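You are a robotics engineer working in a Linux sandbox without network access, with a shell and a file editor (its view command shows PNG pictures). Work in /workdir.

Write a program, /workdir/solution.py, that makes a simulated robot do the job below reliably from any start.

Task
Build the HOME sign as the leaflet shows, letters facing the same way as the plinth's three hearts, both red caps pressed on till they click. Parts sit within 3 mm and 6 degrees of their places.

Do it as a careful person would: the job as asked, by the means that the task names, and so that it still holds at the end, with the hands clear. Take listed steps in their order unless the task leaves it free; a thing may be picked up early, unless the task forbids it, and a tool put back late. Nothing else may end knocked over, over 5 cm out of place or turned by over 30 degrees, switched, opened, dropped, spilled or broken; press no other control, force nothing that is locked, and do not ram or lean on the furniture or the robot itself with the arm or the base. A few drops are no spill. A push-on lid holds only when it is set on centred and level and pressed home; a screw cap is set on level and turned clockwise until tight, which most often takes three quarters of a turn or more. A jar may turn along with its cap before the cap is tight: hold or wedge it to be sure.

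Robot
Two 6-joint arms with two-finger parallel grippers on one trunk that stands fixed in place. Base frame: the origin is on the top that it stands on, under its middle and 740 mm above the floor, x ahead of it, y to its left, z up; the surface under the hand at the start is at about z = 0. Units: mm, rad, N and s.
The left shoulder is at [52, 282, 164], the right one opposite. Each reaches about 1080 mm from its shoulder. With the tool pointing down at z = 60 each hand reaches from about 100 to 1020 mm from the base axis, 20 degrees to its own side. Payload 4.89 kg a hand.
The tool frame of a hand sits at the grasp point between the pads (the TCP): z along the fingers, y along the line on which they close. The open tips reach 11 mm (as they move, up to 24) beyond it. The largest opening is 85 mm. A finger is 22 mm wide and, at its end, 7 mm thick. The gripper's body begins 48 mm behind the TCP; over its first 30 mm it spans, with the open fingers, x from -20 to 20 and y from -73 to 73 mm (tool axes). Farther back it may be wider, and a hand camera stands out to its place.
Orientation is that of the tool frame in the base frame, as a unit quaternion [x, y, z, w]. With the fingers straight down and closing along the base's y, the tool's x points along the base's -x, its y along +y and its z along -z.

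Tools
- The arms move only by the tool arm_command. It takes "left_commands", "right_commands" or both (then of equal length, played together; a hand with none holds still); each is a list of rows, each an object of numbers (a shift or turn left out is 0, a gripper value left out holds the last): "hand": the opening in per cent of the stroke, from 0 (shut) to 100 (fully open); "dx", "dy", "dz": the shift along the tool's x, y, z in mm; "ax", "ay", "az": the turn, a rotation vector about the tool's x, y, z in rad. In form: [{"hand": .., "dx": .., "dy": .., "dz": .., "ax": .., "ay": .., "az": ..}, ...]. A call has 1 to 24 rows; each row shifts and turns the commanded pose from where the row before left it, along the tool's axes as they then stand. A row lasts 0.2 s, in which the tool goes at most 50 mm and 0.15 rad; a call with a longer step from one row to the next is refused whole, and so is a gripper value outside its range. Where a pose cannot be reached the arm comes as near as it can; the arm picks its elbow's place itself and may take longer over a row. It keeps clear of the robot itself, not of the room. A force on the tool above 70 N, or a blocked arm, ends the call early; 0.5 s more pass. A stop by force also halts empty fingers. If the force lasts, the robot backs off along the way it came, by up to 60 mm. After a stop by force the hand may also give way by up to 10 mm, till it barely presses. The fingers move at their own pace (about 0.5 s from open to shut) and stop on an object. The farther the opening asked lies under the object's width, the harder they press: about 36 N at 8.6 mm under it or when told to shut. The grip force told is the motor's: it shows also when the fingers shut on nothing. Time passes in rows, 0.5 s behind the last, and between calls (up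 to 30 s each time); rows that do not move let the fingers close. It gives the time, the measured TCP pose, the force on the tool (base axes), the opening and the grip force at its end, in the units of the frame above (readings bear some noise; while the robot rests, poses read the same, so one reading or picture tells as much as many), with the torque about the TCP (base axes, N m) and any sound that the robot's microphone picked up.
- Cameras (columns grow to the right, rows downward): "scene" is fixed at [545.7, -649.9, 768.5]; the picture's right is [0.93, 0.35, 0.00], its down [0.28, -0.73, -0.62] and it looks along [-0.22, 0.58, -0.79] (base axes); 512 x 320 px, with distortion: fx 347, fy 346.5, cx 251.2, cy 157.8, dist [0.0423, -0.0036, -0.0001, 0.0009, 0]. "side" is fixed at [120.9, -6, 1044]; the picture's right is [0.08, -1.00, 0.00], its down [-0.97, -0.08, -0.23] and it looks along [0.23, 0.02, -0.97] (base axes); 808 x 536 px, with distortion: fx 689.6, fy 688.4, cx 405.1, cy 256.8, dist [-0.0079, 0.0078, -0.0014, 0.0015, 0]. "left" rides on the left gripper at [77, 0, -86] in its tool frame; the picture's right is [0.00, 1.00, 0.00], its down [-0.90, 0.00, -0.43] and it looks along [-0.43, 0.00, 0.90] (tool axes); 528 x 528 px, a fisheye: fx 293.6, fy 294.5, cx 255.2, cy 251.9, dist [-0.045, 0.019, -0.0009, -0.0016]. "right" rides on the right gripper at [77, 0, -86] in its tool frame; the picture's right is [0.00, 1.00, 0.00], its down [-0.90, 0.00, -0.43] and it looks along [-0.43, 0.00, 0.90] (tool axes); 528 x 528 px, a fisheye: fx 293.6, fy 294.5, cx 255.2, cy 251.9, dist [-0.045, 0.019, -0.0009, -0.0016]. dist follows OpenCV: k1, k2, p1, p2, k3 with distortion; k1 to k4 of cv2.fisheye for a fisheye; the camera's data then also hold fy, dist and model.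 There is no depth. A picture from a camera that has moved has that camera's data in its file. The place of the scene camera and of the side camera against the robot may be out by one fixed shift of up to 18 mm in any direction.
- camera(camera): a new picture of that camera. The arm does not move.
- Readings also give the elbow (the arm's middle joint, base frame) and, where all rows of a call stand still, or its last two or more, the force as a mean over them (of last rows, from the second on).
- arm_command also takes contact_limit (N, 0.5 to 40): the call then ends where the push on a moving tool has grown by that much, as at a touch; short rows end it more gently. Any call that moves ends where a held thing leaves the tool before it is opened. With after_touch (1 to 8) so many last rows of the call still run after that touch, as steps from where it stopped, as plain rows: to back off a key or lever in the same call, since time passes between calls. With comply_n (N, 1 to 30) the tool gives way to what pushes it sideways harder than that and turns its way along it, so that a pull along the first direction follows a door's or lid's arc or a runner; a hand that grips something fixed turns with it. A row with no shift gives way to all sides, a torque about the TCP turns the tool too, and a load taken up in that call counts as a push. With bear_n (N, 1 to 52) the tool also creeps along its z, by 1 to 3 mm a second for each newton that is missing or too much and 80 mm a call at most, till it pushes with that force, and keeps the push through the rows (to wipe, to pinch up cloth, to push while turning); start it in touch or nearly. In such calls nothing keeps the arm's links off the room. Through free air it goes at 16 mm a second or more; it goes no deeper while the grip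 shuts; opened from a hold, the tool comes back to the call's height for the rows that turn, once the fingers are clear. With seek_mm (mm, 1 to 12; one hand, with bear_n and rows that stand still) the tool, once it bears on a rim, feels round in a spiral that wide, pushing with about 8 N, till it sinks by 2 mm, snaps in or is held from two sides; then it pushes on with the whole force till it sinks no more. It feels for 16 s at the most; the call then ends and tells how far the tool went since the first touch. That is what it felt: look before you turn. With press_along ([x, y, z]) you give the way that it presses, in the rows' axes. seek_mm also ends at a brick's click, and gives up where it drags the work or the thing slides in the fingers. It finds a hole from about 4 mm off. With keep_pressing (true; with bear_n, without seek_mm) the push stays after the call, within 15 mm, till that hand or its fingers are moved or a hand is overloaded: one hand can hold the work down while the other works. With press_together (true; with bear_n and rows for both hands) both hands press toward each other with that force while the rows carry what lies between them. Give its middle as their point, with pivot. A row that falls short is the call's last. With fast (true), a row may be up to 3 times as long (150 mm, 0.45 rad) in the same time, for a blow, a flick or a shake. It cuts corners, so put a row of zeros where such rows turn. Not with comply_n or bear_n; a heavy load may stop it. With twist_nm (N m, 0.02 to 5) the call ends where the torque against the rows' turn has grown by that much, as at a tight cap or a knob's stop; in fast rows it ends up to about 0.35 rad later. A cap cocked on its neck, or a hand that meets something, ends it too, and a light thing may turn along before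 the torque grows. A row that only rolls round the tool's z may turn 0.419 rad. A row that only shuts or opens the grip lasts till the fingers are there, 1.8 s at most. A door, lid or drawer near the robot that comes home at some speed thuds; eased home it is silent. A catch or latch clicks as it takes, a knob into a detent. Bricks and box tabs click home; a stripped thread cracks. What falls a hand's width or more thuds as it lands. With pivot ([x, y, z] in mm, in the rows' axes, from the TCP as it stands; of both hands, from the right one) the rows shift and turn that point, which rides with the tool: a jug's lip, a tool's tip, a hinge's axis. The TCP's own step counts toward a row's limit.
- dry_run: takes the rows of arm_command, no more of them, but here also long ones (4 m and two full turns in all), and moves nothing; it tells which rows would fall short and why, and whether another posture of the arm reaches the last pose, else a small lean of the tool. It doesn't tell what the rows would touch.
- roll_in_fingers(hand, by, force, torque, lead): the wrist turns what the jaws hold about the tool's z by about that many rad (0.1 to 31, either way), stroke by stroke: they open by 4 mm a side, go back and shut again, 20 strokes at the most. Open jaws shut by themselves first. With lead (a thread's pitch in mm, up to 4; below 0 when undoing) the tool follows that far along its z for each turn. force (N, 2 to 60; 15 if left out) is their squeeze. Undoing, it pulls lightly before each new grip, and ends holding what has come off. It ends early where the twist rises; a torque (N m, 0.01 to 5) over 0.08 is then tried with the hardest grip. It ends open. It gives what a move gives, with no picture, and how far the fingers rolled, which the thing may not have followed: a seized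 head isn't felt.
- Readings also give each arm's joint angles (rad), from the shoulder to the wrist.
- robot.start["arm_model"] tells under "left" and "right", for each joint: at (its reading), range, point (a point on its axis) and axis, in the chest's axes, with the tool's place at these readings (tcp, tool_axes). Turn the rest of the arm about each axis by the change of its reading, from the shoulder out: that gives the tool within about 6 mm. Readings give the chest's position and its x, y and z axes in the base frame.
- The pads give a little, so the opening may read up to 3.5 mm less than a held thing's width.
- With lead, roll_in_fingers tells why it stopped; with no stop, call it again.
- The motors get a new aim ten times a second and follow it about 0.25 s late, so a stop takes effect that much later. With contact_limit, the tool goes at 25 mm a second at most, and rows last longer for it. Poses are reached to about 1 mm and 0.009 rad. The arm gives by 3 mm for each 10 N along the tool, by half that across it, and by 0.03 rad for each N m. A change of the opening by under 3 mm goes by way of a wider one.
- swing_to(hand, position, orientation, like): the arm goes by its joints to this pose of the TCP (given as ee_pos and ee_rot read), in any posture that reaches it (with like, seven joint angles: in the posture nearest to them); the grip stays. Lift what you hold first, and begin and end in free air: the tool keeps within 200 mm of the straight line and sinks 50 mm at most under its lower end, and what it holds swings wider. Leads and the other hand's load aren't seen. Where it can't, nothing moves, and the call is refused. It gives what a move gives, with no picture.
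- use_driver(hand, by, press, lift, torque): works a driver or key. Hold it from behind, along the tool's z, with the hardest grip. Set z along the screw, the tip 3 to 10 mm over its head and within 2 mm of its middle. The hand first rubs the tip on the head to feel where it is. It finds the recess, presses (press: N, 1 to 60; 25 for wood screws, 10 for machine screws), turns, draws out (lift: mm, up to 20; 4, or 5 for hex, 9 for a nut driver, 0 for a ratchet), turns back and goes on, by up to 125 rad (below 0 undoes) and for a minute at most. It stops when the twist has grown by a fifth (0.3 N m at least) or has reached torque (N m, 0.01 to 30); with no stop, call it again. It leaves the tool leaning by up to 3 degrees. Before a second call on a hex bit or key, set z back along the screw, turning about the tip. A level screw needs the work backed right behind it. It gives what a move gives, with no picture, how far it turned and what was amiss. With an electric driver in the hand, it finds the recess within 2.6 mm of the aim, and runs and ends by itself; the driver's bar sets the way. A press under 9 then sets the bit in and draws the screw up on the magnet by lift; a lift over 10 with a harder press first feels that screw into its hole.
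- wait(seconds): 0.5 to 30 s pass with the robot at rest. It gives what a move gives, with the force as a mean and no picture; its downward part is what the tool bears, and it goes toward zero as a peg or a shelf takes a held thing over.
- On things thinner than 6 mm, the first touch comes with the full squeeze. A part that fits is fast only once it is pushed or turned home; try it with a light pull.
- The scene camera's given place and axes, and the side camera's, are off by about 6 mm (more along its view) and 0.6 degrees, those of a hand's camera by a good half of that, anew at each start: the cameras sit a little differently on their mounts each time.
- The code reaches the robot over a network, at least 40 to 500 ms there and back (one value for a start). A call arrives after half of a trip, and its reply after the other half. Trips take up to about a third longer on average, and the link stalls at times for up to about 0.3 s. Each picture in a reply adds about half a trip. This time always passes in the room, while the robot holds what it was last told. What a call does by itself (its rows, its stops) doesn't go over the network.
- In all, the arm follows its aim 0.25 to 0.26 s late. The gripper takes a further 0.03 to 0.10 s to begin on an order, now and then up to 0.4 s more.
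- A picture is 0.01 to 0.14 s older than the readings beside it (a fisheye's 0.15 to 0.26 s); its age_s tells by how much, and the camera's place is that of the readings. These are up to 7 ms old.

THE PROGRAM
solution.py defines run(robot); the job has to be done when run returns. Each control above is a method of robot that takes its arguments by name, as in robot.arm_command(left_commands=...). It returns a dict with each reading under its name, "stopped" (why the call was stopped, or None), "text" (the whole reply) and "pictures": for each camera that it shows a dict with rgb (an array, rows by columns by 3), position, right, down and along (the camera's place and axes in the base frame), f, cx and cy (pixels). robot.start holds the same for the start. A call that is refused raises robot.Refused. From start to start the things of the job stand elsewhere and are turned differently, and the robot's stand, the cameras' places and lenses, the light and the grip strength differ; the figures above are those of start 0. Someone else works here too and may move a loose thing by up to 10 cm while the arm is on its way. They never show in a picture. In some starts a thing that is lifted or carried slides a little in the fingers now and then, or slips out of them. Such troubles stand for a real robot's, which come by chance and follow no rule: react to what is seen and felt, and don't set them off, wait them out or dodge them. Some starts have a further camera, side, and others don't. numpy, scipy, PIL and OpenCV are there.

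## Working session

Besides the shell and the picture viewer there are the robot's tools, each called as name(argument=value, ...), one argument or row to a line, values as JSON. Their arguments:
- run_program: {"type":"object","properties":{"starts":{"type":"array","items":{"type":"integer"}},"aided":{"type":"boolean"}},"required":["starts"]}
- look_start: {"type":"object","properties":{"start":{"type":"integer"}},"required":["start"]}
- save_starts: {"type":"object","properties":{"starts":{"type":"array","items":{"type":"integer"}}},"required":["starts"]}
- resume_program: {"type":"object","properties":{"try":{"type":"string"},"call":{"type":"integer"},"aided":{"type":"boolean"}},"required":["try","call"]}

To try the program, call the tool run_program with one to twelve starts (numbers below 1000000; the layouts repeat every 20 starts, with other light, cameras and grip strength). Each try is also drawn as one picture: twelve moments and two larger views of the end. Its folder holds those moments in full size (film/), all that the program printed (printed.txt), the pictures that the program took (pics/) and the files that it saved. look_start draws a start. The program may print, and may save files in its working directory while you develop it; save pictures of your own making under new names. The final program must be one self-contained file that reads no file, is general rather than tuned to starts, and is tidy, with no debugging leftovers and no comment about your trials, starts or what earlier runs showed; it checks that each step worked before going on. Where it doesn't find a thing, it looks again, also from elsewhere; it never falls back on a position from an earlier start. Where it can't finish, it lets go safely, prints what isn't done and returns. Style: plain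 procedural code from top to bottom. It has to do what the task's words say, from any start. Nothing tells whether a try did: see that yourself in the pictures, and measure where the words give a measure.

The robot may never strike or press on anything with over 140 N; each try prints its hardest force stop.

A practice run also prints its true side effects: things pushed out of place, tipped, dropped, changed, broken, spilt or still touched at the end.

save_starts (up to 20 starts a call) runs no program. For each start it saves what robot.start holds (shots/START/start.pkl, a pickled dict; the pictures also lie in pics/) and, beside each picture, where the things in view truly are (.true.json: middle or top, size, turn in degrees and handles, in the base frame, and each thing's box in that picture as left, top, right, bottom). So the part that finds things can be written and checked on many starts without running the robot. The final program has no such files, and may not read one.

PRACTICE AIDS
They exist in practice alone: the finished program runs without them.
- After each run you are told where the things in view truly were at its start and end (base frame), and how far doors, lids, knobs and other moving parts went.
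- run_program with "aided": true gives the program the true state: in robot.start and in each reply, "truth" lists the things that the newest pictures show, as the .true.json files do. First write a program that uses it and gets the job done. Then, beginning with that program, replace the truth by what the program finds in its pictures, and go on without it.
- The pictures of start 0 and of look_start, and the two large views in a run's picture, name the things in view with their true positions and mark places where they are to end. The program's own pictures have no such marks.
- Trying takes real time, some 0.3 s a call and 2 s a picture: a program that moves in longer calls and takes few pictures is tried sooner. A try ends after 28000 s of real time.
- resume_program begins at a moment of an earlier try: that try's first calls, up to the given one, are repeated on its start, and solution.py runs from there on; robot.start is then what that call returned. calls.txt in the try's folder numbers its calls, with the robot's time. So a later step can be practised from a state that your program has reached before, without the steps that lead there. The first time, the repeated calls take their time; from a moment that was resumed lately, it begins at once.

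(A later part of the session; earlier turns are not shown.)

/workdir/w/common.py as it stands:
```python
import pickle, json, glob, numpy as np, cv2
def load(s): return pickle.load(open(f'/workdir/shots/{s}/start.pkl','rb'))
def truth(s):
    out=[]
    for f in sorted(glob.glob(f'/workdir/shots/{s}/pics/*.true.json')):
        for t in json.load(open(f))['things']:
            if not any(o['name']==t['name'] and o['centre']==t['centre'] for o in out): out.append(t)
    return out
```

```bash
cd /workdir/w; python3 -c "
from common import *
for s in range(20):
    d=load(s); P=d['pictures']
    print('---',s,list(P), d['left_ee_pos'],d['right_ee_pos'],d['chest position'], P['scene']['position'], P['scene']['rgb'].shape, P['left']['rgb'].shape, P['left']['f'],P['left']['model'])
    for t in sorted(truth(s),key=lambda t:t['name']): print('   ',t['name'],t['centre'],t['size'],t['yaw'],t['tilt'],t['foot_top_z'], {k:v for k,v in t.items() if k not in ('name','centre','size','yaw','tilt','foot_top_z','box')} or '')
"
```

```text
--- 0 ['scene', 'right', 'left', 'side'] [496.4, 261.7, 356.8] [555.8, -76.4, 335.6] [0.1, -0.0, 164.0] [ 545.7 -649.9  768.5] (320, 512, 3) (528, 528, 3) 293.6 fisheye
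    black letter block [346.0, 219.0, 27.0] [44.0, 44.0, 44.0] -91.0 0 [5.0, 49.0] 
    blue letter block [477.0, 31.0, 22.0] [44.0, 44.0, 44.0] 43.0 0 [0.0, 44.0] 
    letter tray [361.0, 244.0, 8.0] [280.0, 320.0, 16.0] -90.0 0 [0.0, 16.0] 
    purple letter block [435.0, 158.0, 27.0] [44.0, 44.0, 44.0] -37.0 0 [5.0, 49.0] 
    red dowel cap [427.0, -69.0, 10.0] [22.0, 21.0, 21.0] -30.0 0 [0.0, 21.0] 
    red dowel cap [231.0, -95.0, 10.0] [22.0, 21.0, 21.0] 62.0 0 [0.0, 21.0] 
    sign leaflet [639.0, -76.0, 133.0] [420.0, 193.0, 265.0] -89.0 0 [0.0, 265.0] 
    sign plinth [315.0, -43.0, 50.0] [240.0, 85.0, 99.0] -90.0 0 [0.0, 99.0] 
    sign rail [379.0, -346.0, 19.0] [216.0, 26.0, 12.0] 37.0 0 [13.0, 25.0] 
    white letter block [355.0, 322.0, 27.0] [44.0, 44.0, 44.0] 76.0 0 [5.0, 49.0] 
--- 1 ['scene', 'right', 'left', 'side'] [603.4, 232.8, 266.5] [499.3, -255.8, 254.9] [0.1, -0.0, 163.8] [416.6 486.9 884.1] (320, 512, 3) (528, 528, 3) 293.6 fisheye
    black letter block [481.0, -136.0, 22.0] [44.0, 44.0, 44.0] 18.0 0 [0.0, 44.0] 
    blue letter block [216.0, -28.0, 22.0] [44.0, 44.0, 44.0] -81.0 0 [0.0, 44.0] 
    letter tray [350.0, 185.0, 8.0] [280.0, 320.0, 16.0] -90.0 0 [0.0, 16.0] 
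    purple letter block [230.0, 271.0, 27.0] [44.0, 44.0, 44.0] 112.0 0 [5.0, 49.0] 
    rail tray [358.0, -392.0, 8.0] [280.0, 320.0, 16.0] -93.0 0 [0.0, 16.0] 
    red dowel cap [234.0, -332.0, 15.0] [22.0, 21.0, 21.0] -74.0 0 [5.0, 26.0] 
    red dowel cap [252.0, -423.0, 15.0] [22.0, 21.0, 21.0] 140.0 0 [5.0, 26.0] 
    sign leaflet [638.0, -105.0, 133.0] [420.0, 193.0, 265.0] -90.0 0 [0.0, 265.0] 
    sign plinth [315.0, -105.0, 50.0] [240.0, 85.0, 99.0] -90.0 0 [0.0, 99.0] 
    sign rail [405.0, -396.0, 19.0] [216.0, 26.0, 12.0] 96.0 0 [13.0, 25.0] 
    white letter block [358.0, 102.0, 27.0] [44.0, 44.0, 44.0] -161.0 0 [5.0, 49.0] 
--- 2 ['scene', 'right', 'left', 'side'] [644.5, 59.1, 254.7] [587.0, -538.3, 334.7] [0.0, 0.1, 164.1] [299.6 394.  863.3] (320, 512, 3) (528, 528, 3) 293.6 fisheye
    black letter block [403.0, -152.0, 22.0] [44.0, 44.0, 44.0] -92.0 0 [0.0, 44.0] 
    blue letter block [469.0, -100.0, 22.0] [44.0, 44.0, 44.0] 102.0 0 [0.0, 44.0] 
    letter tray [356.0, 112.0, 8.0] [280.0, 320.0, 16.0] -88.0 0 [0.0, 16.0] 
    purple letter block [326.0, 172.0, 27.0] [44.0, 44.0, 44.0] -53.0 0 [5.0, 49.0] 
    rail tray [311.0, -535.0, 8.0] [280.0, 320.0, 16.0] -95.0 0 [0.0, 16.0] 
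    red dowel cap [401.0, -267.0, 10.0] [22.0, 21.0, 21.0] -127.0 0 [0.0, 21.0] 
    red dowel cap [189.0, -174.0, 10.0] [22.0, 21.0, 21.0] 36.0 0 [0.0, 21.0] 
    sign leaflet [642.0, -256.0, 133.0] [420.0, 193.0, 265.0] -90.0 0 [0.0, 265.0] 
    sign plinth [312.0, -212.0, 50.0] [240.0, 85.0, 99.0] -91.0 0 [0.0, 99.0] 
    sign rail [368.0, -564.0, 15.0] [216.0, 26.0, 12.0] -48.0 3 [5.0, 26.0] 
    white letter block [325.0, 40.0, 27.0] [44.0, 44.0, 44.0] 118.0 0 [5.0, 49.0] 
--- 3 ['scene', 'right', 'left', 'side'] [561.6, 263.0, 321.1] [499.8, -254.8, 337.8] [-0.0, 0.0, 164.1] [139.3 676.9 644.7] (320, 512, 3) (528, 528, 3) 293.6 fisheye
    black letter block [470.0, 63.0, 27.0] [44.0, 44.0, 44.0] -71.0 0 [5.0, 49.0] 
    blue letter block [402.0, 148.0, 27.0] [44.0, 44.0, 44.0] 98.0 0 [5.0, 49.0] 
    letter tray [357.0, 166.0, 8.0] [280.0, 320.0, 16.0] -90.0 0 [0.0, 16.0] 
    purple letter block [280.0, 84.0, 27.0] [44.0, 44.0, 44.0] -73.0 0 [5.0, 49.0] 
    rail tray [349.0, -427.0, 8.0] [280.0, 320.0, 16.0] -95.0 0 [0.0, 16.0] 
    red dowel cap [315.0, -198.0, 10.0] [22.0, 21.0, 21.0] -85.0 0 [0.0, 21.0] 
    red dowel cap [201.0, -519.0, 15.0] [22.0, 21.0, 21.0] -133.0 0 [5.0, 26.0] 
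    sign leaflet [645.0, -125.0, 133.0] [420.0, 193.0, 265.0] -90.0 0 [0.0, 265.0] 
    sign plinth [224.0, -92.0, 50.0] [240.0, 85.0, 99.0] -4.0 0 [0.0, 99.0] 
    sign rail [327.0, -370.0, 18.0] [216.0, 26.0, 12.0] 162.0 11 [5.0, 31.0] 
    white letter block [384.0, 244.0, 27.0] [44.0, 44.0, 44.0] 27.0 0 [5.0, 49.0] 
--- 4 ['scene', 'right', 'left', 'side'] [550.6, 327.6, 349.2] [533.8, -172.9, 272.8] [-0.0, 0.1, 163.9] [  49.9  -86.2 1053.4] (320, 512, 3) (528, 528, 3) 293.6 fisheye
    black letter block [210.0, -21.0, 22.0] [44.0, 44.0, 44.0] -90.0 0 [0.0, 44.0] 
    blue letter block [241.0, 420.0, 27.0] [44.0, 44.0, 44.0] 11.0 0 [5.0, 49.0] 
    letter tray [324.0, 321.0, 8.0] [280.0, 320.0, 16.0] -92.0 0 [0.0, 16.0] 
    purple letter block [218.0, 348.0, 27.0] [44.0, 44.0, 44.0] 88.0 0 [5.0, 49.0] 
    rail tray [336.0, -293.0, 8.0] [280.0, 320.0, 16.0] -92.0 0 [0.0, 16.0] 
    red dowel cap [396.0, -287.0, 15.0] [22.0, 21.0, 21.0] -117.0 0 [5.0, 26.0] 
    red dowel cap [408.0, -349.0, 15.0] [22.0, 21.0, 21.0] 8.0 0 [5.0, 26.0] 
    sign leaflet [628.0, -111.0, 133.0] [420.0, 193.0, 265.0] -86.0 0 [0.0, 265.0] 
    sign plinth [336.0, 3.0, 50.0] [240.0, 85.0, 99.0] -77.0 0 [0.0, 99.0] 
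    sign rail [283.0, -310.0, 11.0] [216.0, 26.0, 12.0] 90.0 0 [5.0, 17.0] 
    white letter block [447.0, 214.0, 27.0] [44.0, 44.0, 44.0] -116.0 0 [5.0, 49.0] 
--- 5 ['scene', 'right', 'left', 'side'] [602.4, 116.8, 290.0] [579.1, -397.9, 303.8] [0.0, -0.1, 164.1] [ 581.2  -41.5 1038.9] (320, 512, 3) (528, 528, 3) 293.6 fisheye
    black letter block [316.0, 228.0, 27.0] [44.0, 44.0, 44.0] -59.0 0 [5.0, 49.0] 
    blue letter block [476.0, -159.0, 22.0] [44.0, 44.0, 44.0] -125.0 0 [0.0, 44.0] 
    letter tray [339.0, 209.0, 8.0] [280.0, 320.0, 16.0] -103.0 0 [0.0, 16.0] 
    purple letter block [256.0, 286.0, 27.0] [44.0, 44.0, 44.0] 81.0 0 [5.0, 49.0] 
    rail tray [350.0, -395.0, 8.0] [280.0, 320.0, 16.0] -90.0 0 [0.0, 16.0] 
    red dowel cap [219.0, -348.0, 15.0] [22.0, 21.0, 21.0] -174.0 0 [5.0, 26.0] 
    red dowel cap [299.0, -379.0, 15.0] [22.0, 21.0, 21.0] 174.0 0 [5.0, 26.0] 
    sign leaflet [638.0, -105.0, 133.0] [420.0, 193.0, 265.0] -90.0 0 [0.0, 265.0] 
    sign plinth [277.0, -147.0, 50.0] [240.0, 85.0, 99.0] 24.0 0 [0.0, 99.0] 
    sign rail [424.0, -365.0, 15.0] [216.0, 26.0, 12.0] 122.0 21 [5.0, 26.0] 
    white letter block [253.0, 141.0, 27.0] [44.0, 44.0, 44.0] 21.0 0 [5.0, 49.0] 
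--- 6 ['scene', 'right', 'left', 'side'] [614.5, 272.1, 335.9] [525.7, -196.1, 341.3] [0.1, 0.1, 163.8] [ 63.8 721.4 669. ] (320, 512, 3) (528, 528, 3) 293.6 fisheye
    black letter block [402.0, 340.0, 27.0] [44.0, 44.0, 44.0] -167.0 0 [5.0, 49.0] 
    blue letter block [237.0, 287.0, 27.0] [44.0, 44.0, 44.0] -44.0 0 [5.0, 49.0] 
    letter tray [360.0, 278.0, 8.0] [280.0, 320.0, 16.0] -92.0 0 [0.0, 16.0] 
    purple letter block [323.0, 375.0, 27.0] [44.0, 44.0, 44.0] -38.0 0 [5.0, 49.0] 
    rail tray [331.0, -319.0, 8.0] [280.0, 320.0, 16.0] -86.0 0 [0.0, 16.0] 
    red dowel cap [283.0, -305.0, 15.0] [22.0, 21.0, 21.0] -178.0 0 [5.0, 26.0] 
    red dowel cap [500.0, -126.0, 10.0] [22.0, 21.0, 21.0] -96.0 0 [0.0, 21.0] 
    sign leaflet [638.0, -5.0, 133.0] [420.0, 193.0, 265.0] -90.0 0 [0.0, 265.0] 
    sign plinth [246.0, -52.0, 50.0] [240.0, 85.0, 99.0] 8.0 0 [0.0, 99.0] 
    sign rail [315.0, -388.0, 11.0] [216.0, 26.0, 12.0] -179.0 0 [5.0, 17.0] 
    white letter block [190.0, 81.0, 22.0] [44.0, 44.0, 44.0] -142.0 0 [0.0, 44.0] 
--- 7 ['scene', 'right', 'left', 'side'] [620.8, 343.8, 308.8] [603.2, -273.2, 326.2] [-0.0, 0.1, 163.9] [158.2 761.7 654.8] (320, 512, 3) (528, 528, 3) 293.6 fisheye
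    black letter block [318.0, 147.0, 27.0] [44.0, 44.0, 44.0] 155.0 0 [5.0, 49.0] 
    blue letter block [255.0, 5.0, 22.0] [44.0, 44.0, 44.0] -49.0 0 [0.0, 44.0] 
    letter tray [344.0, 224.0, 8.0] [280.0, 320.0, 16.0] -81.0 0 [0.0, 16.0] 
    purple letter block [257.0, 294.0, 27.0] [44.0, 44.0, 44.0] 41.0 0 [5.0, 49.0] 
    rail tray [352.0, -385.0, 8.0] [280.0, 320.0, 16.0] -89.0 0 [0.0, 16.0] 
    red dowel cap [230.0, -310.0, 15.0] [22.0, 21.0, 21.0] -88.0 0 [5.0, 26.0] 
    red dowel cap [208.0, -355.0, 15.0] [22.0, 21.0, 21.0] -130.0 0 [5.0, 26.0] 
    sign leaflet [644.0, -44.0, 133.0] [420.0, 193.0, 265.0] -90.0 0 [0.0, 265.0] 
    sign plinth [368.0, -110.0, 50.0] [240.0, 85.0, 99.0] -12.0 0 [0.0, 99.0] 
    sign rail [315.0, -457.0, 16.0] [216.0, 26.0, 12.0] 15.0 8 [5.0, 27.0] 
    white letter block [352.0, 316.0, 27.0] [44.0, 44.0, 44.0] 139.0 0 [5.0, 49.0] 
--- 8 ['scene', 'right', 'left', 'side'] [475.4, 369.9, 332.1] [557.8, -60.2, 287.6] [0.0, -0.0, 164.1] [-11.7 699.9 676. ] (320, 512, 3) (528, 528, 3) 293.6 fisheye
    black letter block [159.0, 113.0, 22.0] [44.0, 44.0, 44.0] 160.0 0 [0.0, 44.0] 
    blue letter block [394.0, 276.0, 27.0] [44.0, 44.0, 44.0] 0.0 0 [5.0, 49.0] 
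    letter tray [329.0, 269.0, 8.0] [280.0, 320.0, 16.0] -93.0 0 [0.0, 16.0] 
    purple letter block [290.0, 366.0, 27.0] [44.0, 44.0, 44.0] -55.0 0 [5.0, 49.0] 
    rail tray [365.0, -298.0, 8.0] [280.0, 320.0, 16.0] -90.0 0 [0.0, 16.0] 
    red dowel cap [256.0, -385.0, 15.0] [22.0, 21.0, 21.0] 93.0 0 [5.0, 26.0] 
    red dowel cap [490.0, -209.0, 15.0] [22.0, 21.0, 21.0] -14.0 0 [5.0, 26.0] 
    sign leaflet [647.0, 12.0, 133.0] [420.0, 193.0, 265.0] -90.0 0 [0.0, 265.0] 
    sign plinth [386.0, 40.0, 50.0] [240.0, 85.0, 99.0] 3.0 0 [0.0, 99.0] 
    sign rail [324.0, -93.0, 6.0] [216.0, 26.0, 12.0] -18.0 0 [0.0, 12.0] 
    white letter block [252.0, 258.0, 27.0] [44.0, 44.0, 44.0] 59.0 0 [5.0, 49.0] 
--- 9 ['scene', 'right', 'left', 'side'] [546.1, 129.6, 296.6] [502.5, -249.8, 306.5] [-0.1, 0.1, 163.8] [  -1.5 -285.9 1074.4] (320, 512, 3) (528, 528, 3) 293.6 fisheye
    black letter block [170.0, 178.0, 27.0] [44.0, 44.0, 44.0] 44.0 0 [5.0, 49.0] 
    blue letter block [360.0, 141.0, 27.0] [44.0, 44.0, 44.0] 89.0 0 [5.0, 49.0] 
    letter tray [262.0, 182.0, 8.0] [280.0, 320.0, 16.0] -98.0 0 [0.0, 16.0] 
    purple letter block [267.0, 285.0, 27.0] [44.0, 44.0, 44.0] -129.0 0 [5.0, 49.0] 
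    rail tray [294.0, -481.0, 8.0] [280.0, 320.0, 16.0] -90.0 0 [0.0, 16.0] 
    red dowel cap [261.0, -36.0, 10.0] [22.0, 21.0, 21.0] 31.0 0 [0.0, 21.0] 
    red dowel cap [420.0, -251.0, 10.0] [22.0, 21.0, 21.0] -161.0 0 [0.0, 21.0] 
    sign leaflet [569.0, -238.0, 133.0] [420.0, 193.0, 265.0] -90.0 0 [0.0, 265.0] 
    sign plinth [191.0, -182.0, 50.0] [240.0, 85.0, 99.0] 163.0 0 [0.0, 99.0] 
    sign rail [338.0, -486.0, 19.0] [216.0, 26.0, 12.0] -105.0 0 [13.0, 25.0] 
    white letter block [397.0, -21.0, 22.0] [44.0, 44.0, 44.0] -93.0 0 [0.0, 44.0] 
--- 10 ['scene', 'right', 'left', 'side'] [558.1, 57.1, 296.4] [534.3, -315.7, 305.4] [-0.0, -0.0, 163.9] [  57.4 -159.  1026.4] (320, 512, 3) (528, 528, 3) 293.6 fisheye
    black letter block [398.0, 4.0, 22.0] [44.0, 44.0, 44.0] -126.0 0 [0.0, 44.0] 
    blue letter block [406.0, -161.0, 22.0] [44.0, 44.0, 44.0] -93.0 0 [0.0, 44.0] 
    letter tray [303.0, 222.0, 8.0] [280.0, 320.0, 16.0] -94.0 0 [0.0, 16.0] 
    purple letter block [222.0, 126.0, 27.0] [44.0, 44.0, 44.0] -177.0 0 [5.0, 49.0] 
    rail tray [311.0, -381.0, 8.0] [280.0, 320.0, 16.0] -88.0 0 [0.0, 16.0] 
    red dowel cap [280.0, -460.0, 15.0] [22.0, 21.0, 21.0] 94.0 0 [5.0, 26.0] 
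    red dowel cap [208.0, -425.0, 15.0] [22.0, 21.0, 21.0] -110.0 0 [5.0, 26.0] 
    sign leaflet [589.0, -82.0, 133.0] [420.0, 193.0, 265.0] -90.0 0 [0.0, 265.0] 
    sign plinth [214.0, -90.0, 50.0] [240.0, 85.0, 99.0] 50.0 0 [0.0, 99.0] 
    sign rail [333.0, -356.0, 17.0] [216.0, 26.0, 12.0] -151.0 6 [5.0, 30.0] 
    white letter block [330.0, 243.0, 27.0] [44.0, 44.0, 44.0] -63.0 0 [5.0, 49.0] 
--- 11 ['scene', 'right', 'left', 'side'] [474.8, 0.1, 300.4] [397.3, -538.7, 360.5] [-0.1, 0.0, 164.2] [510.4 512.1 643.2] (320, 512, 3) (528, 528, 3) 293.6 fisheye
    black letter block [436.0, 159.0, 27.0] [44.0, 44.0, 44.0] 90.0 0 [5.0, 49.0] 
    blue letter block [435.0, -125.0, 22.0] [44.0, 44.0, 44.0] 156.0 0 [0.0, 44.0] 
    letter tray [337.0, 99.0, 8.0] [280.0, 320.0, 16.0] -99.0 0 [0.0, 16.0] 
    purple letter block [222.0, 49.0, 27.0] [44.0, 44.0, 44.0] 155.0 0 [5.0, 49.0] 
    rail tray [318.0, -547.0, 8.0] [280.0, 320.0, 16.0] -73.0 0 [0.0, 16.0] 
    red dowel cap [341.0, -324.0, 10.0] [22.0, 21.0, 21.0] 1.0 0 [0.0, 21.0] 
    red dowel cap [445.0, -206.0, 10.0] [22.0, 21.0, 21.0] 43.0 0 [0.0, 21.0] 
    sign leaflet [643.0, -171.0, 133.0] [420.0, 193.0, 265.0] -91.0 0 [0.0, 265.0] 
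    sign plinth [145.0, -220.0, 50.0] [240.0, 85.0, 99.0] 141.0 0 [0.0, 99.0] 
    sign rail [342.0, -484.0, 19.0] [216.0, 26.0, 12.0] 160.0 6 [5.0, 32.0] 
    white letter block [452.0, 6.0, 27.0] [44.0, 44.0, 44.0] -173.0 0 [5.0, 49.0] 
--- 12 ['scene', 'right', 'left', 'side'] [624.4, 193.7, 253.1] [514.2, -225.1, 330.0] [0.1, 0.0, 164.2] [ 482.   651.9 1170.9] (320, 512, 3) (528, 528, 3) 293.6 fisheye
    black letter block [372.0, 323.0, 27.0] [44.0, 44.0, 44.0] 153.0 0 [5.0, 49.0] 
    blue letter block [416.0, -10.0, 22.0] [44.0, 44.0, 44.0] 145.0 0 [0.0, 44.0] 
    letter tray [298.0, 223.0, 8.0] [280.0, 320.0, 16.0] -86.0 0 [0.0, 16.0] 
    purple letter block [299.0, 288.0, 27.0] [44.0, 44.0, 44.0] -96.0 0 [5.0, 49.0] 
    rail tray [300.0, -395.0, 8.0] [280.0, 320.0, 16.0] -90.0 0 [0.0, 16.0] 
    red dowel cap [361.0, -328.0, 15.0] [22.0, 21.0, 21.0] 165.0 0 [5.0, 26.0] 
    red dowel cap [357.0, -125.0, 10.0] [22.0, 21.0, 21.0] -51.0 0 [0.0, 21.0] 
    sign leaflet [588.0, -105.0, 133.0] [420.0, 193.0, 265.0] -90.0 0 [0.0, 265.0] 
    sign plinth [191.0, -100.0, 50.0] [240.0, 85.0, 99.0] 121.0 0 [0.0, 99.0] 
    sign rail [310.0, -395.0, 19.0] [216.0, 26.0, 12.0] -90.0 0 [13.0, 25.0] 
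    white letter block [377.0, 240.0, 27.0] [44.0, 44.0, 44.0] 60.0 0 [5.0, 49.0] 
--- 13 ['scene', 'right', 'left', 'side'] [675.1, 390.5, 280.3] [508.1, -237.7, 315.8] [-0.1, -0.1, 164.1] [-84.4 -19.3 826.5] (320, 512, 3) (528, 528, 3) 293.6 fisheye
    black letter block [455.0, 245.0, 27.0] [44.0, 44.0, 44.0] 174.0 0 [5.0, 49.0] 
    blue letter block [257.0, 112.0, 27.0] [44.0, 44.0, 44.0] -19.0 0 [5.0, 49.0] 
    purple letter block [286.0, 224.0, 27.0] [44.0, 44.0, 44.0] 169.0 0 [5.0, 49.0] 
    rail tray [359.0, -393.0, 8.0] [280.0, 320.0, 16.0] -92.0 0 [0.0, 16.0] 
    red dowel cap [209.0, -134.0, 10.0] [22.0, 21.0, 21.0] 136.0 0 [0.0, 21.0] 
    red dowel cap [179.0, -399.0, 10.0] [22.0, 21.0, 21.0] 7.0 0 [0.0, 21.0] 
    sign leaflet [638.0, -105.0, 133.0] [420.0, 193.0, 265.0] -90.0 0 [0.0, 265.0] 
    sign plinth [376.0, -133.0, 50.0] [240.0, 85.0, 99.0] 153.0 0 [0.0, 99.0] 
    sign rail [411.0, -365.0, 18.0] [216.0, 26.0, 12.0] -143.0 12 [5.0, 30.0] 
    white letter block [383.0, 226.0, 27.0] [44.0, 44.0, 44.0] 90.0 0 [5.0, 49.0] 
--- 14 ['scene', 'right', 'left', 'side'] [620.1, 94.8, 298.2] [463.8, -315.2, 321.3] [-0.0, -0.0, 163.9] [-259.7  414.7 1199.4] (320, 512, 3) (528, 528, 3) 293.6 fisheye
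    black letter block [160.0, -89.0, 22.0] [44.0, 44.0, 44.0] 107.0 0 [0.0, 44.0] 
    blue letter block [145.0, -2.0, 22.0] [44.0, 44.0, 44.0] 82.0 0 [0.0, 44.0] 
    purple letter block [262.0, 289.0, 27.0] [44.0, 44.0, 44.0] 86.0 0 [5.0, 49.0] 
    rail tray [312.0, -400.0, 8.0] [280.0, 320.0, 16.0] -90.0 0 [0.0, 16.0] 
    red dowel cap [187.0, -215.0, 10.0] [22.0, 21.0, 21.0] -7.0 0 [0.0, 21.0] 
    red dowel cap [282.0, -506.0, 15.0] [22.0, 21.0, 21.0] -160.0 0 [5.0, 26.0] 
    sign leaflet [588.0, -105.0, 133.0] [420.0, 193.0, 265.0] -90.0 0 [0.0, 265.0] 
    sign plinth [265.0, -105.0, 50.0] [240.0, 85.0, 99.0] -90.0 0 [0.0, 99.0] 
    sign rail [322.0, -400.0, 19.0] [216.0, 26.0, 12.0] -90.0 0 [13.0, 25.0] 
    white letter block [429.0, -99.0, 22.0] [44.0, 44.0, 44.0] 1.0 0 [0.0, 44.0] 
--- 15 ['scene', 'right', 'left', 'side'] [545.1, 485.5, 308.9] [555.9, -77.2, 344.5] [-0.1, -0.0, 163.9] [365.6 882.6 658.6] (320, 512, 3) (528, 528, 3) 293.6 fisheye
    black letter block [275.0, 124.0, 22.0] [44.0, 44.0, 44.0] 146.0 0 [0.0, 44.0] 
    blue letter block [157.0, 14.0, 22.0] [44.0, 44.0, 44.0] 174.0 0 [0.0, 44.0] 
    letter tray [337.0, 325.0, 8.0] [280.0, 320.0, 16.0] -85.0 0 [0.0, 16.0] 
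    purple letter block [456.0, 433.0, 27.0] [44.0, 44.0, 44.0] -171.0 0 [5.0, 49.0] 
    red dowel cap [225.0, -247.0, 15.0] [22.0, 21.0, 21.0] 29.0 0 [5.0, 26.0] 
    red dowel cap [230.0, 64.0, 10.0] [22.0, 21.0, 21.0] -79.0 0 [0.0, 21.0] 
    sign leaflet [642.0, -7.0, 133.0] [420.0, 193.0, 265.0] -89.0 0 [0.0, 265.0] 
    sign plinth [432.0, -4.0, 50.0] [240.0, 85.0, 99.0] 114.0 0 [0.0, 99.0] 
    sign rail [190.0, -84.0, 6.0] [216.0, 26.0, 12.0] 22.0 0 [0.0, 12.0] 
    white letter block [282.0, 337.0, 27.0] [44.0, 44.0, 44.0] 86.0 0 [5.0, 49.0] 
--- 16 ['scene', 'right', 'left', 'side'] [207.8, 916.1, 340.0] [474.0, 23.9, 312.8] [-0.0, 0.1, 163.8] [ 413.1 1073.7  915.1] (320, 512, 3) (528, 528, 3) 293.6 fisheye
    black letter block [366.0, 128.0, 22.0] [44.0, 44.0, 44.0] 20.0 0 [0.0, 44.0] 
    blue letter block [354.0, 501.0, 27.0] [44.0, 44.0, 44.0] 154.0 0 [5.0, 49.0] 
    folded teal t-shirt [302.0, 1185.0, 31.0] [189.0, 229.0, 21.0] -89.0 0 [18.0, 43.0] 
    folded teal t-shirt [305.0, 1189.0, 10.0] [189.0, 229.0, 21.0] -91.0 0 [-2.0, 22.0] 
    purple letter block [266.0, 577.0, 27.0] [44.0, 44.0, 44.0] -89.0 0 [5.0, 49.0] 
    rail tray [312.0, -128.0, 8.0] [280.0, 320.0, 16.0] -116.0 0 [0.0, 16.0] 
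    red dowel cap [265.0, 125.0, 10.0] [22.0, 21.0, 21.0] 43.0 0 [0.0, 21.0] 
    red dowel cap [284.0, -30.0, 15.0] [22.0, 21.0, 21.0] -2.0 0 [5.0, 26.0] 
    sign leaflet [642.0, 229.0, 133.0] [420.0, 193.0, 265.0] -92.0 0 [0.0, 265.0] 
    sign plinth [322.0, 236.0, 50.0] [240.0, 85.0, 99.0] -11.0 0 [0.0, 99.0] 
    sign rail [332.0, -158.0, 19.0] [216.0, 26.0, 12.0] -120.0 0 [13.0, 25.0] 
    white letter block [402.0, 595.0, 27.0] [44.0, 44.0, 44.0] 130.0 0 [5.0, 49.0] 
--- 17 ['scene', 'right', 'left', 'side'] [556.2, 73.0, 324.7] [634.9, -474.4, 263.3] [-0.1, -0.0, 163.8] [ 443.1 -180.4 1083.2] (320, 512, 3) (528, 528, 3) 293.6 fisheye
    black letter block [336.0, 166.0, 27.0] [44.0, 44.0, 44.0] -63.0 0 [5.0, 49.0] 
    blue letter block [211.0, 184.0, 27.0] [44.0, 44.0, 44.0] -28.0 0 [5.0, 49.0] 
    letter tray [331.0, 122.0, 8.0] [280.0, 320.0, 16.0] -80.0 0 [0.0, 16.0] 
    purple letter block [416.0, 209.0, 27.0] [44.0, 44.0, 44.0] -18.0 0 [5.0, 49.0] 
    rail tray [344.0, -493.0, 8.0] [280.0, 320.0, 16.0] -100.0 0 [0.0, 16.0] 
    red dowel cap [431.0, -157.0, 10.0] [22.0, 21.0, 21.0] -116.0 0 [0.0, 21.0] 
    red dowel cap [159.0, -286.0, 10.0] [22.0, 21.0, 21.0] -31.0 0 [0.0, 21.0] 
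    sign leaflet [646.0, -171.0, 133.0] [420.0, 193.0, 265.0] -89.0 0 [0.0, 265.0] 
    sign plinth [243.0, -173.0, 50.0] [240.0, 85.0, 99.0] -180.0 0 [0.0, 99.0] 
    sign rail [378.0, -529.0, 16.0] [216.0, 26.0, 12.0] 151.0 27 [5.0, 28.0] 
    white letter block [447.0, -222.0, 22.0] [44.0, 44.0, 44.0] -72.0 0 [0.0, 44.0] 
--- 18 ['scene', 'right', 'left', 'side'] [534.5, 262.2, 309.0] [642.2, -336.3, 280.8] [-0.0, 0.1, 163.8] [-175.7 -481.7  806.8] (320, 512, 3) (528, 528, 3) 293.6 fisheye
    black letter block [450.0, 293.0, 27.0] [44.0, 44.0, 44.0] -79.0 0 [5.0, 49.0] 
    blue letter block [431.0, 62.0, 22.0] [44.0, 44.0, 44.0] -19.0 0 [0.0, 44.0] 
    letter tray [328.0, 284.0, 8.0] [280.0, 320.0, 16.0] -78.0 0 [0.0, 16.0] 
    purple letter block [393.0, 366.0, 27.0] [44.0, 44.0, 44.0] -152.0 0 [5.0, 49.0] 
    rail tray [336.0, -372.0, 8.0] [280.0, 320.0, 16.0] -94.0 0 [0.0, 16.0] 
    red dowel cap [456.0, -192.0, 10.0] [22.0, 21.0, 21.0] 121.0 0 [0.0, 21.0] 
    red dowel cap [418.0, -427.0, 15.0] [22.0, 21.0, 21.0] -178.0 0 [5.0, 26.0] 
    sign leaflet [632.0, -85.0, 133.0] [420.0, 193.0, 265.0] -90.0 0 [0.0, 265.0] 
    sign plinth [315.0, -55.0, 50.0] [240.0, 85.0, 99.0] -90.0 0 [0.0, 99.0] 
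    sign rail [279.0, -324.0, 11.0] [216.0, 26.0, 12.0] -47.0 0 [5.0, 17.0] 
    white letter block [200.0, -45.0, 22.0] [44.0, 44.0, 44.0] -29.0 0 [0.0, 44.0] 
--- 19 ['scene', 'right', 'left', 'side'] [575.8, 307.4, 279.2] [526.2, -194.1, 308.4] [-0.0, 0.1, 163.9] [-34.3 662.2 684.4] (320, 512, 3) (528, 528, 3) 293.6 fisheye
    black letter block [377.0, 214.0, 27.0] [44.0, 44.0, 44.0] -88.0 0 [5.0, 49.0] 
    blue letter block [480.0, 64.0, 22.0] [44.0, 44.0, 44.0] -44.0 0 [0.0, 44.0] 
    letter tray [351.0, 306.0, 8.0] [280.0, 320.0, 16.0] -89.0 0 [0.0, 16.0] 
    purple letter block [259.0, 359.0, 27.0] [44.0, 44.0, 44.0] -117.0 0 [5.0, 49.0] 
    rail tray [349.0, -324.0, 8.0] [280.0, 320.0, 16.0] -83.0 0 [0.0, 16.0] 
    red dowel cap [384.0, -395.0, 15.0] [22.0, 21.0, 21.0] 20.0 0 [5.0, 26.0] 
    red dowel cap [224.0, 40.0, 10.0] [22.0, 21.0, 21.0] 0.0 0 [0.0, 21.0] 
    sign leaflet [640.0, 65.0, 133.0] [420.0, 193.0, 265.0] -90.0 0 [0.0, 265.0] 
    sign plinth [320.0, -18.0, 50.0] [240.0, 85.0, 99.0] -89.0 0 [0.0, 99.0] 
    sign rail [144.0, -127.0, 6.0] [216.0, 26.0, 12.0] -125.0 0 [0.0, 12.0] 
    white letter block [400.0, 289.0, 27.0] [44.0, 44.0, 44.0] 85.0 0 [5.0, 49.0] 
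```

```bash
cd /workdir/w; python3 -c "
from common import *
for k in range(5):
    ims=[]
    for s in range(4*k,4*k+4):
        im=load(s)['pictures']['side']['rgb'][...,::-1].copy()
        print(s,im.shape,load(s)['pictures']['side']['position'],load(s)['pictures']['side']['f'])
        im=cv2.resize(im,(808,536))
        cv2.putText(im,str(s),(5,25),0,1,(0,0,255),2); ims.append(im)
    cv2.imwrite(f'side{k}.png',np.vstack([np.hstack(ims[:2]),np.hstack(ims[2:])]))
"
```

```text
0 (536, 808, 3) [ 120.9   -6.  1044. ] 689.6
1 (536, 808, 3) [ 111.  -108.6 1091.9] 628.4
2 (536, 808, 3) [  68.7 -147.1 1057.5] 638.6
3 (536, 808, 3) [   4.8   21.1 1074.5] 633.7
4 (536, 808, 3) [ 368.3  323.8 1390. ] 735.9
5 (536, 808, 3) [ 92.  766.4 431.6] 699.5
6 (536, 808, 3) [ -89.8 -255.2 1346.8] 741.8
7 (536, 808, 3) [  -2.3   17.4 1105.5] 607.2
8 (536, 808, 3) [ -34.1  162.6 1017.2] 598.2
9 (536, 808, 3) [ 377.1   43.  1449. ] 741.8
10 (536, 808, 3) [ 493.4   87.8 1365.6] 741.8
11 (536, 808, 3) [ 101.5  -49.8 1047.9] 473.7
12 (536, 808, 3) [ -27.9  -38.4 1020.3] 569.7
13 (536, 808, 3) [ 453.    42.3 1160.6] 699.1
14 (536, 808, 3) [  15.6 -191.4 1052.6] 624.0
15 (536, 808, 3) [ -20.6  -51.7 1034.4] 445.0
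16 (536, 808, 3) [-120.1  435.3 1524.7] 741.8
17 (536, 808, 3) [ 77.2 667.5 393.8] 704.0
18 (536, 808, 3) [  79.9   49.9 1063.6] 497.7
19 (536, 808, 3) [ 232.1    9.5 1082. ] 657.2
```

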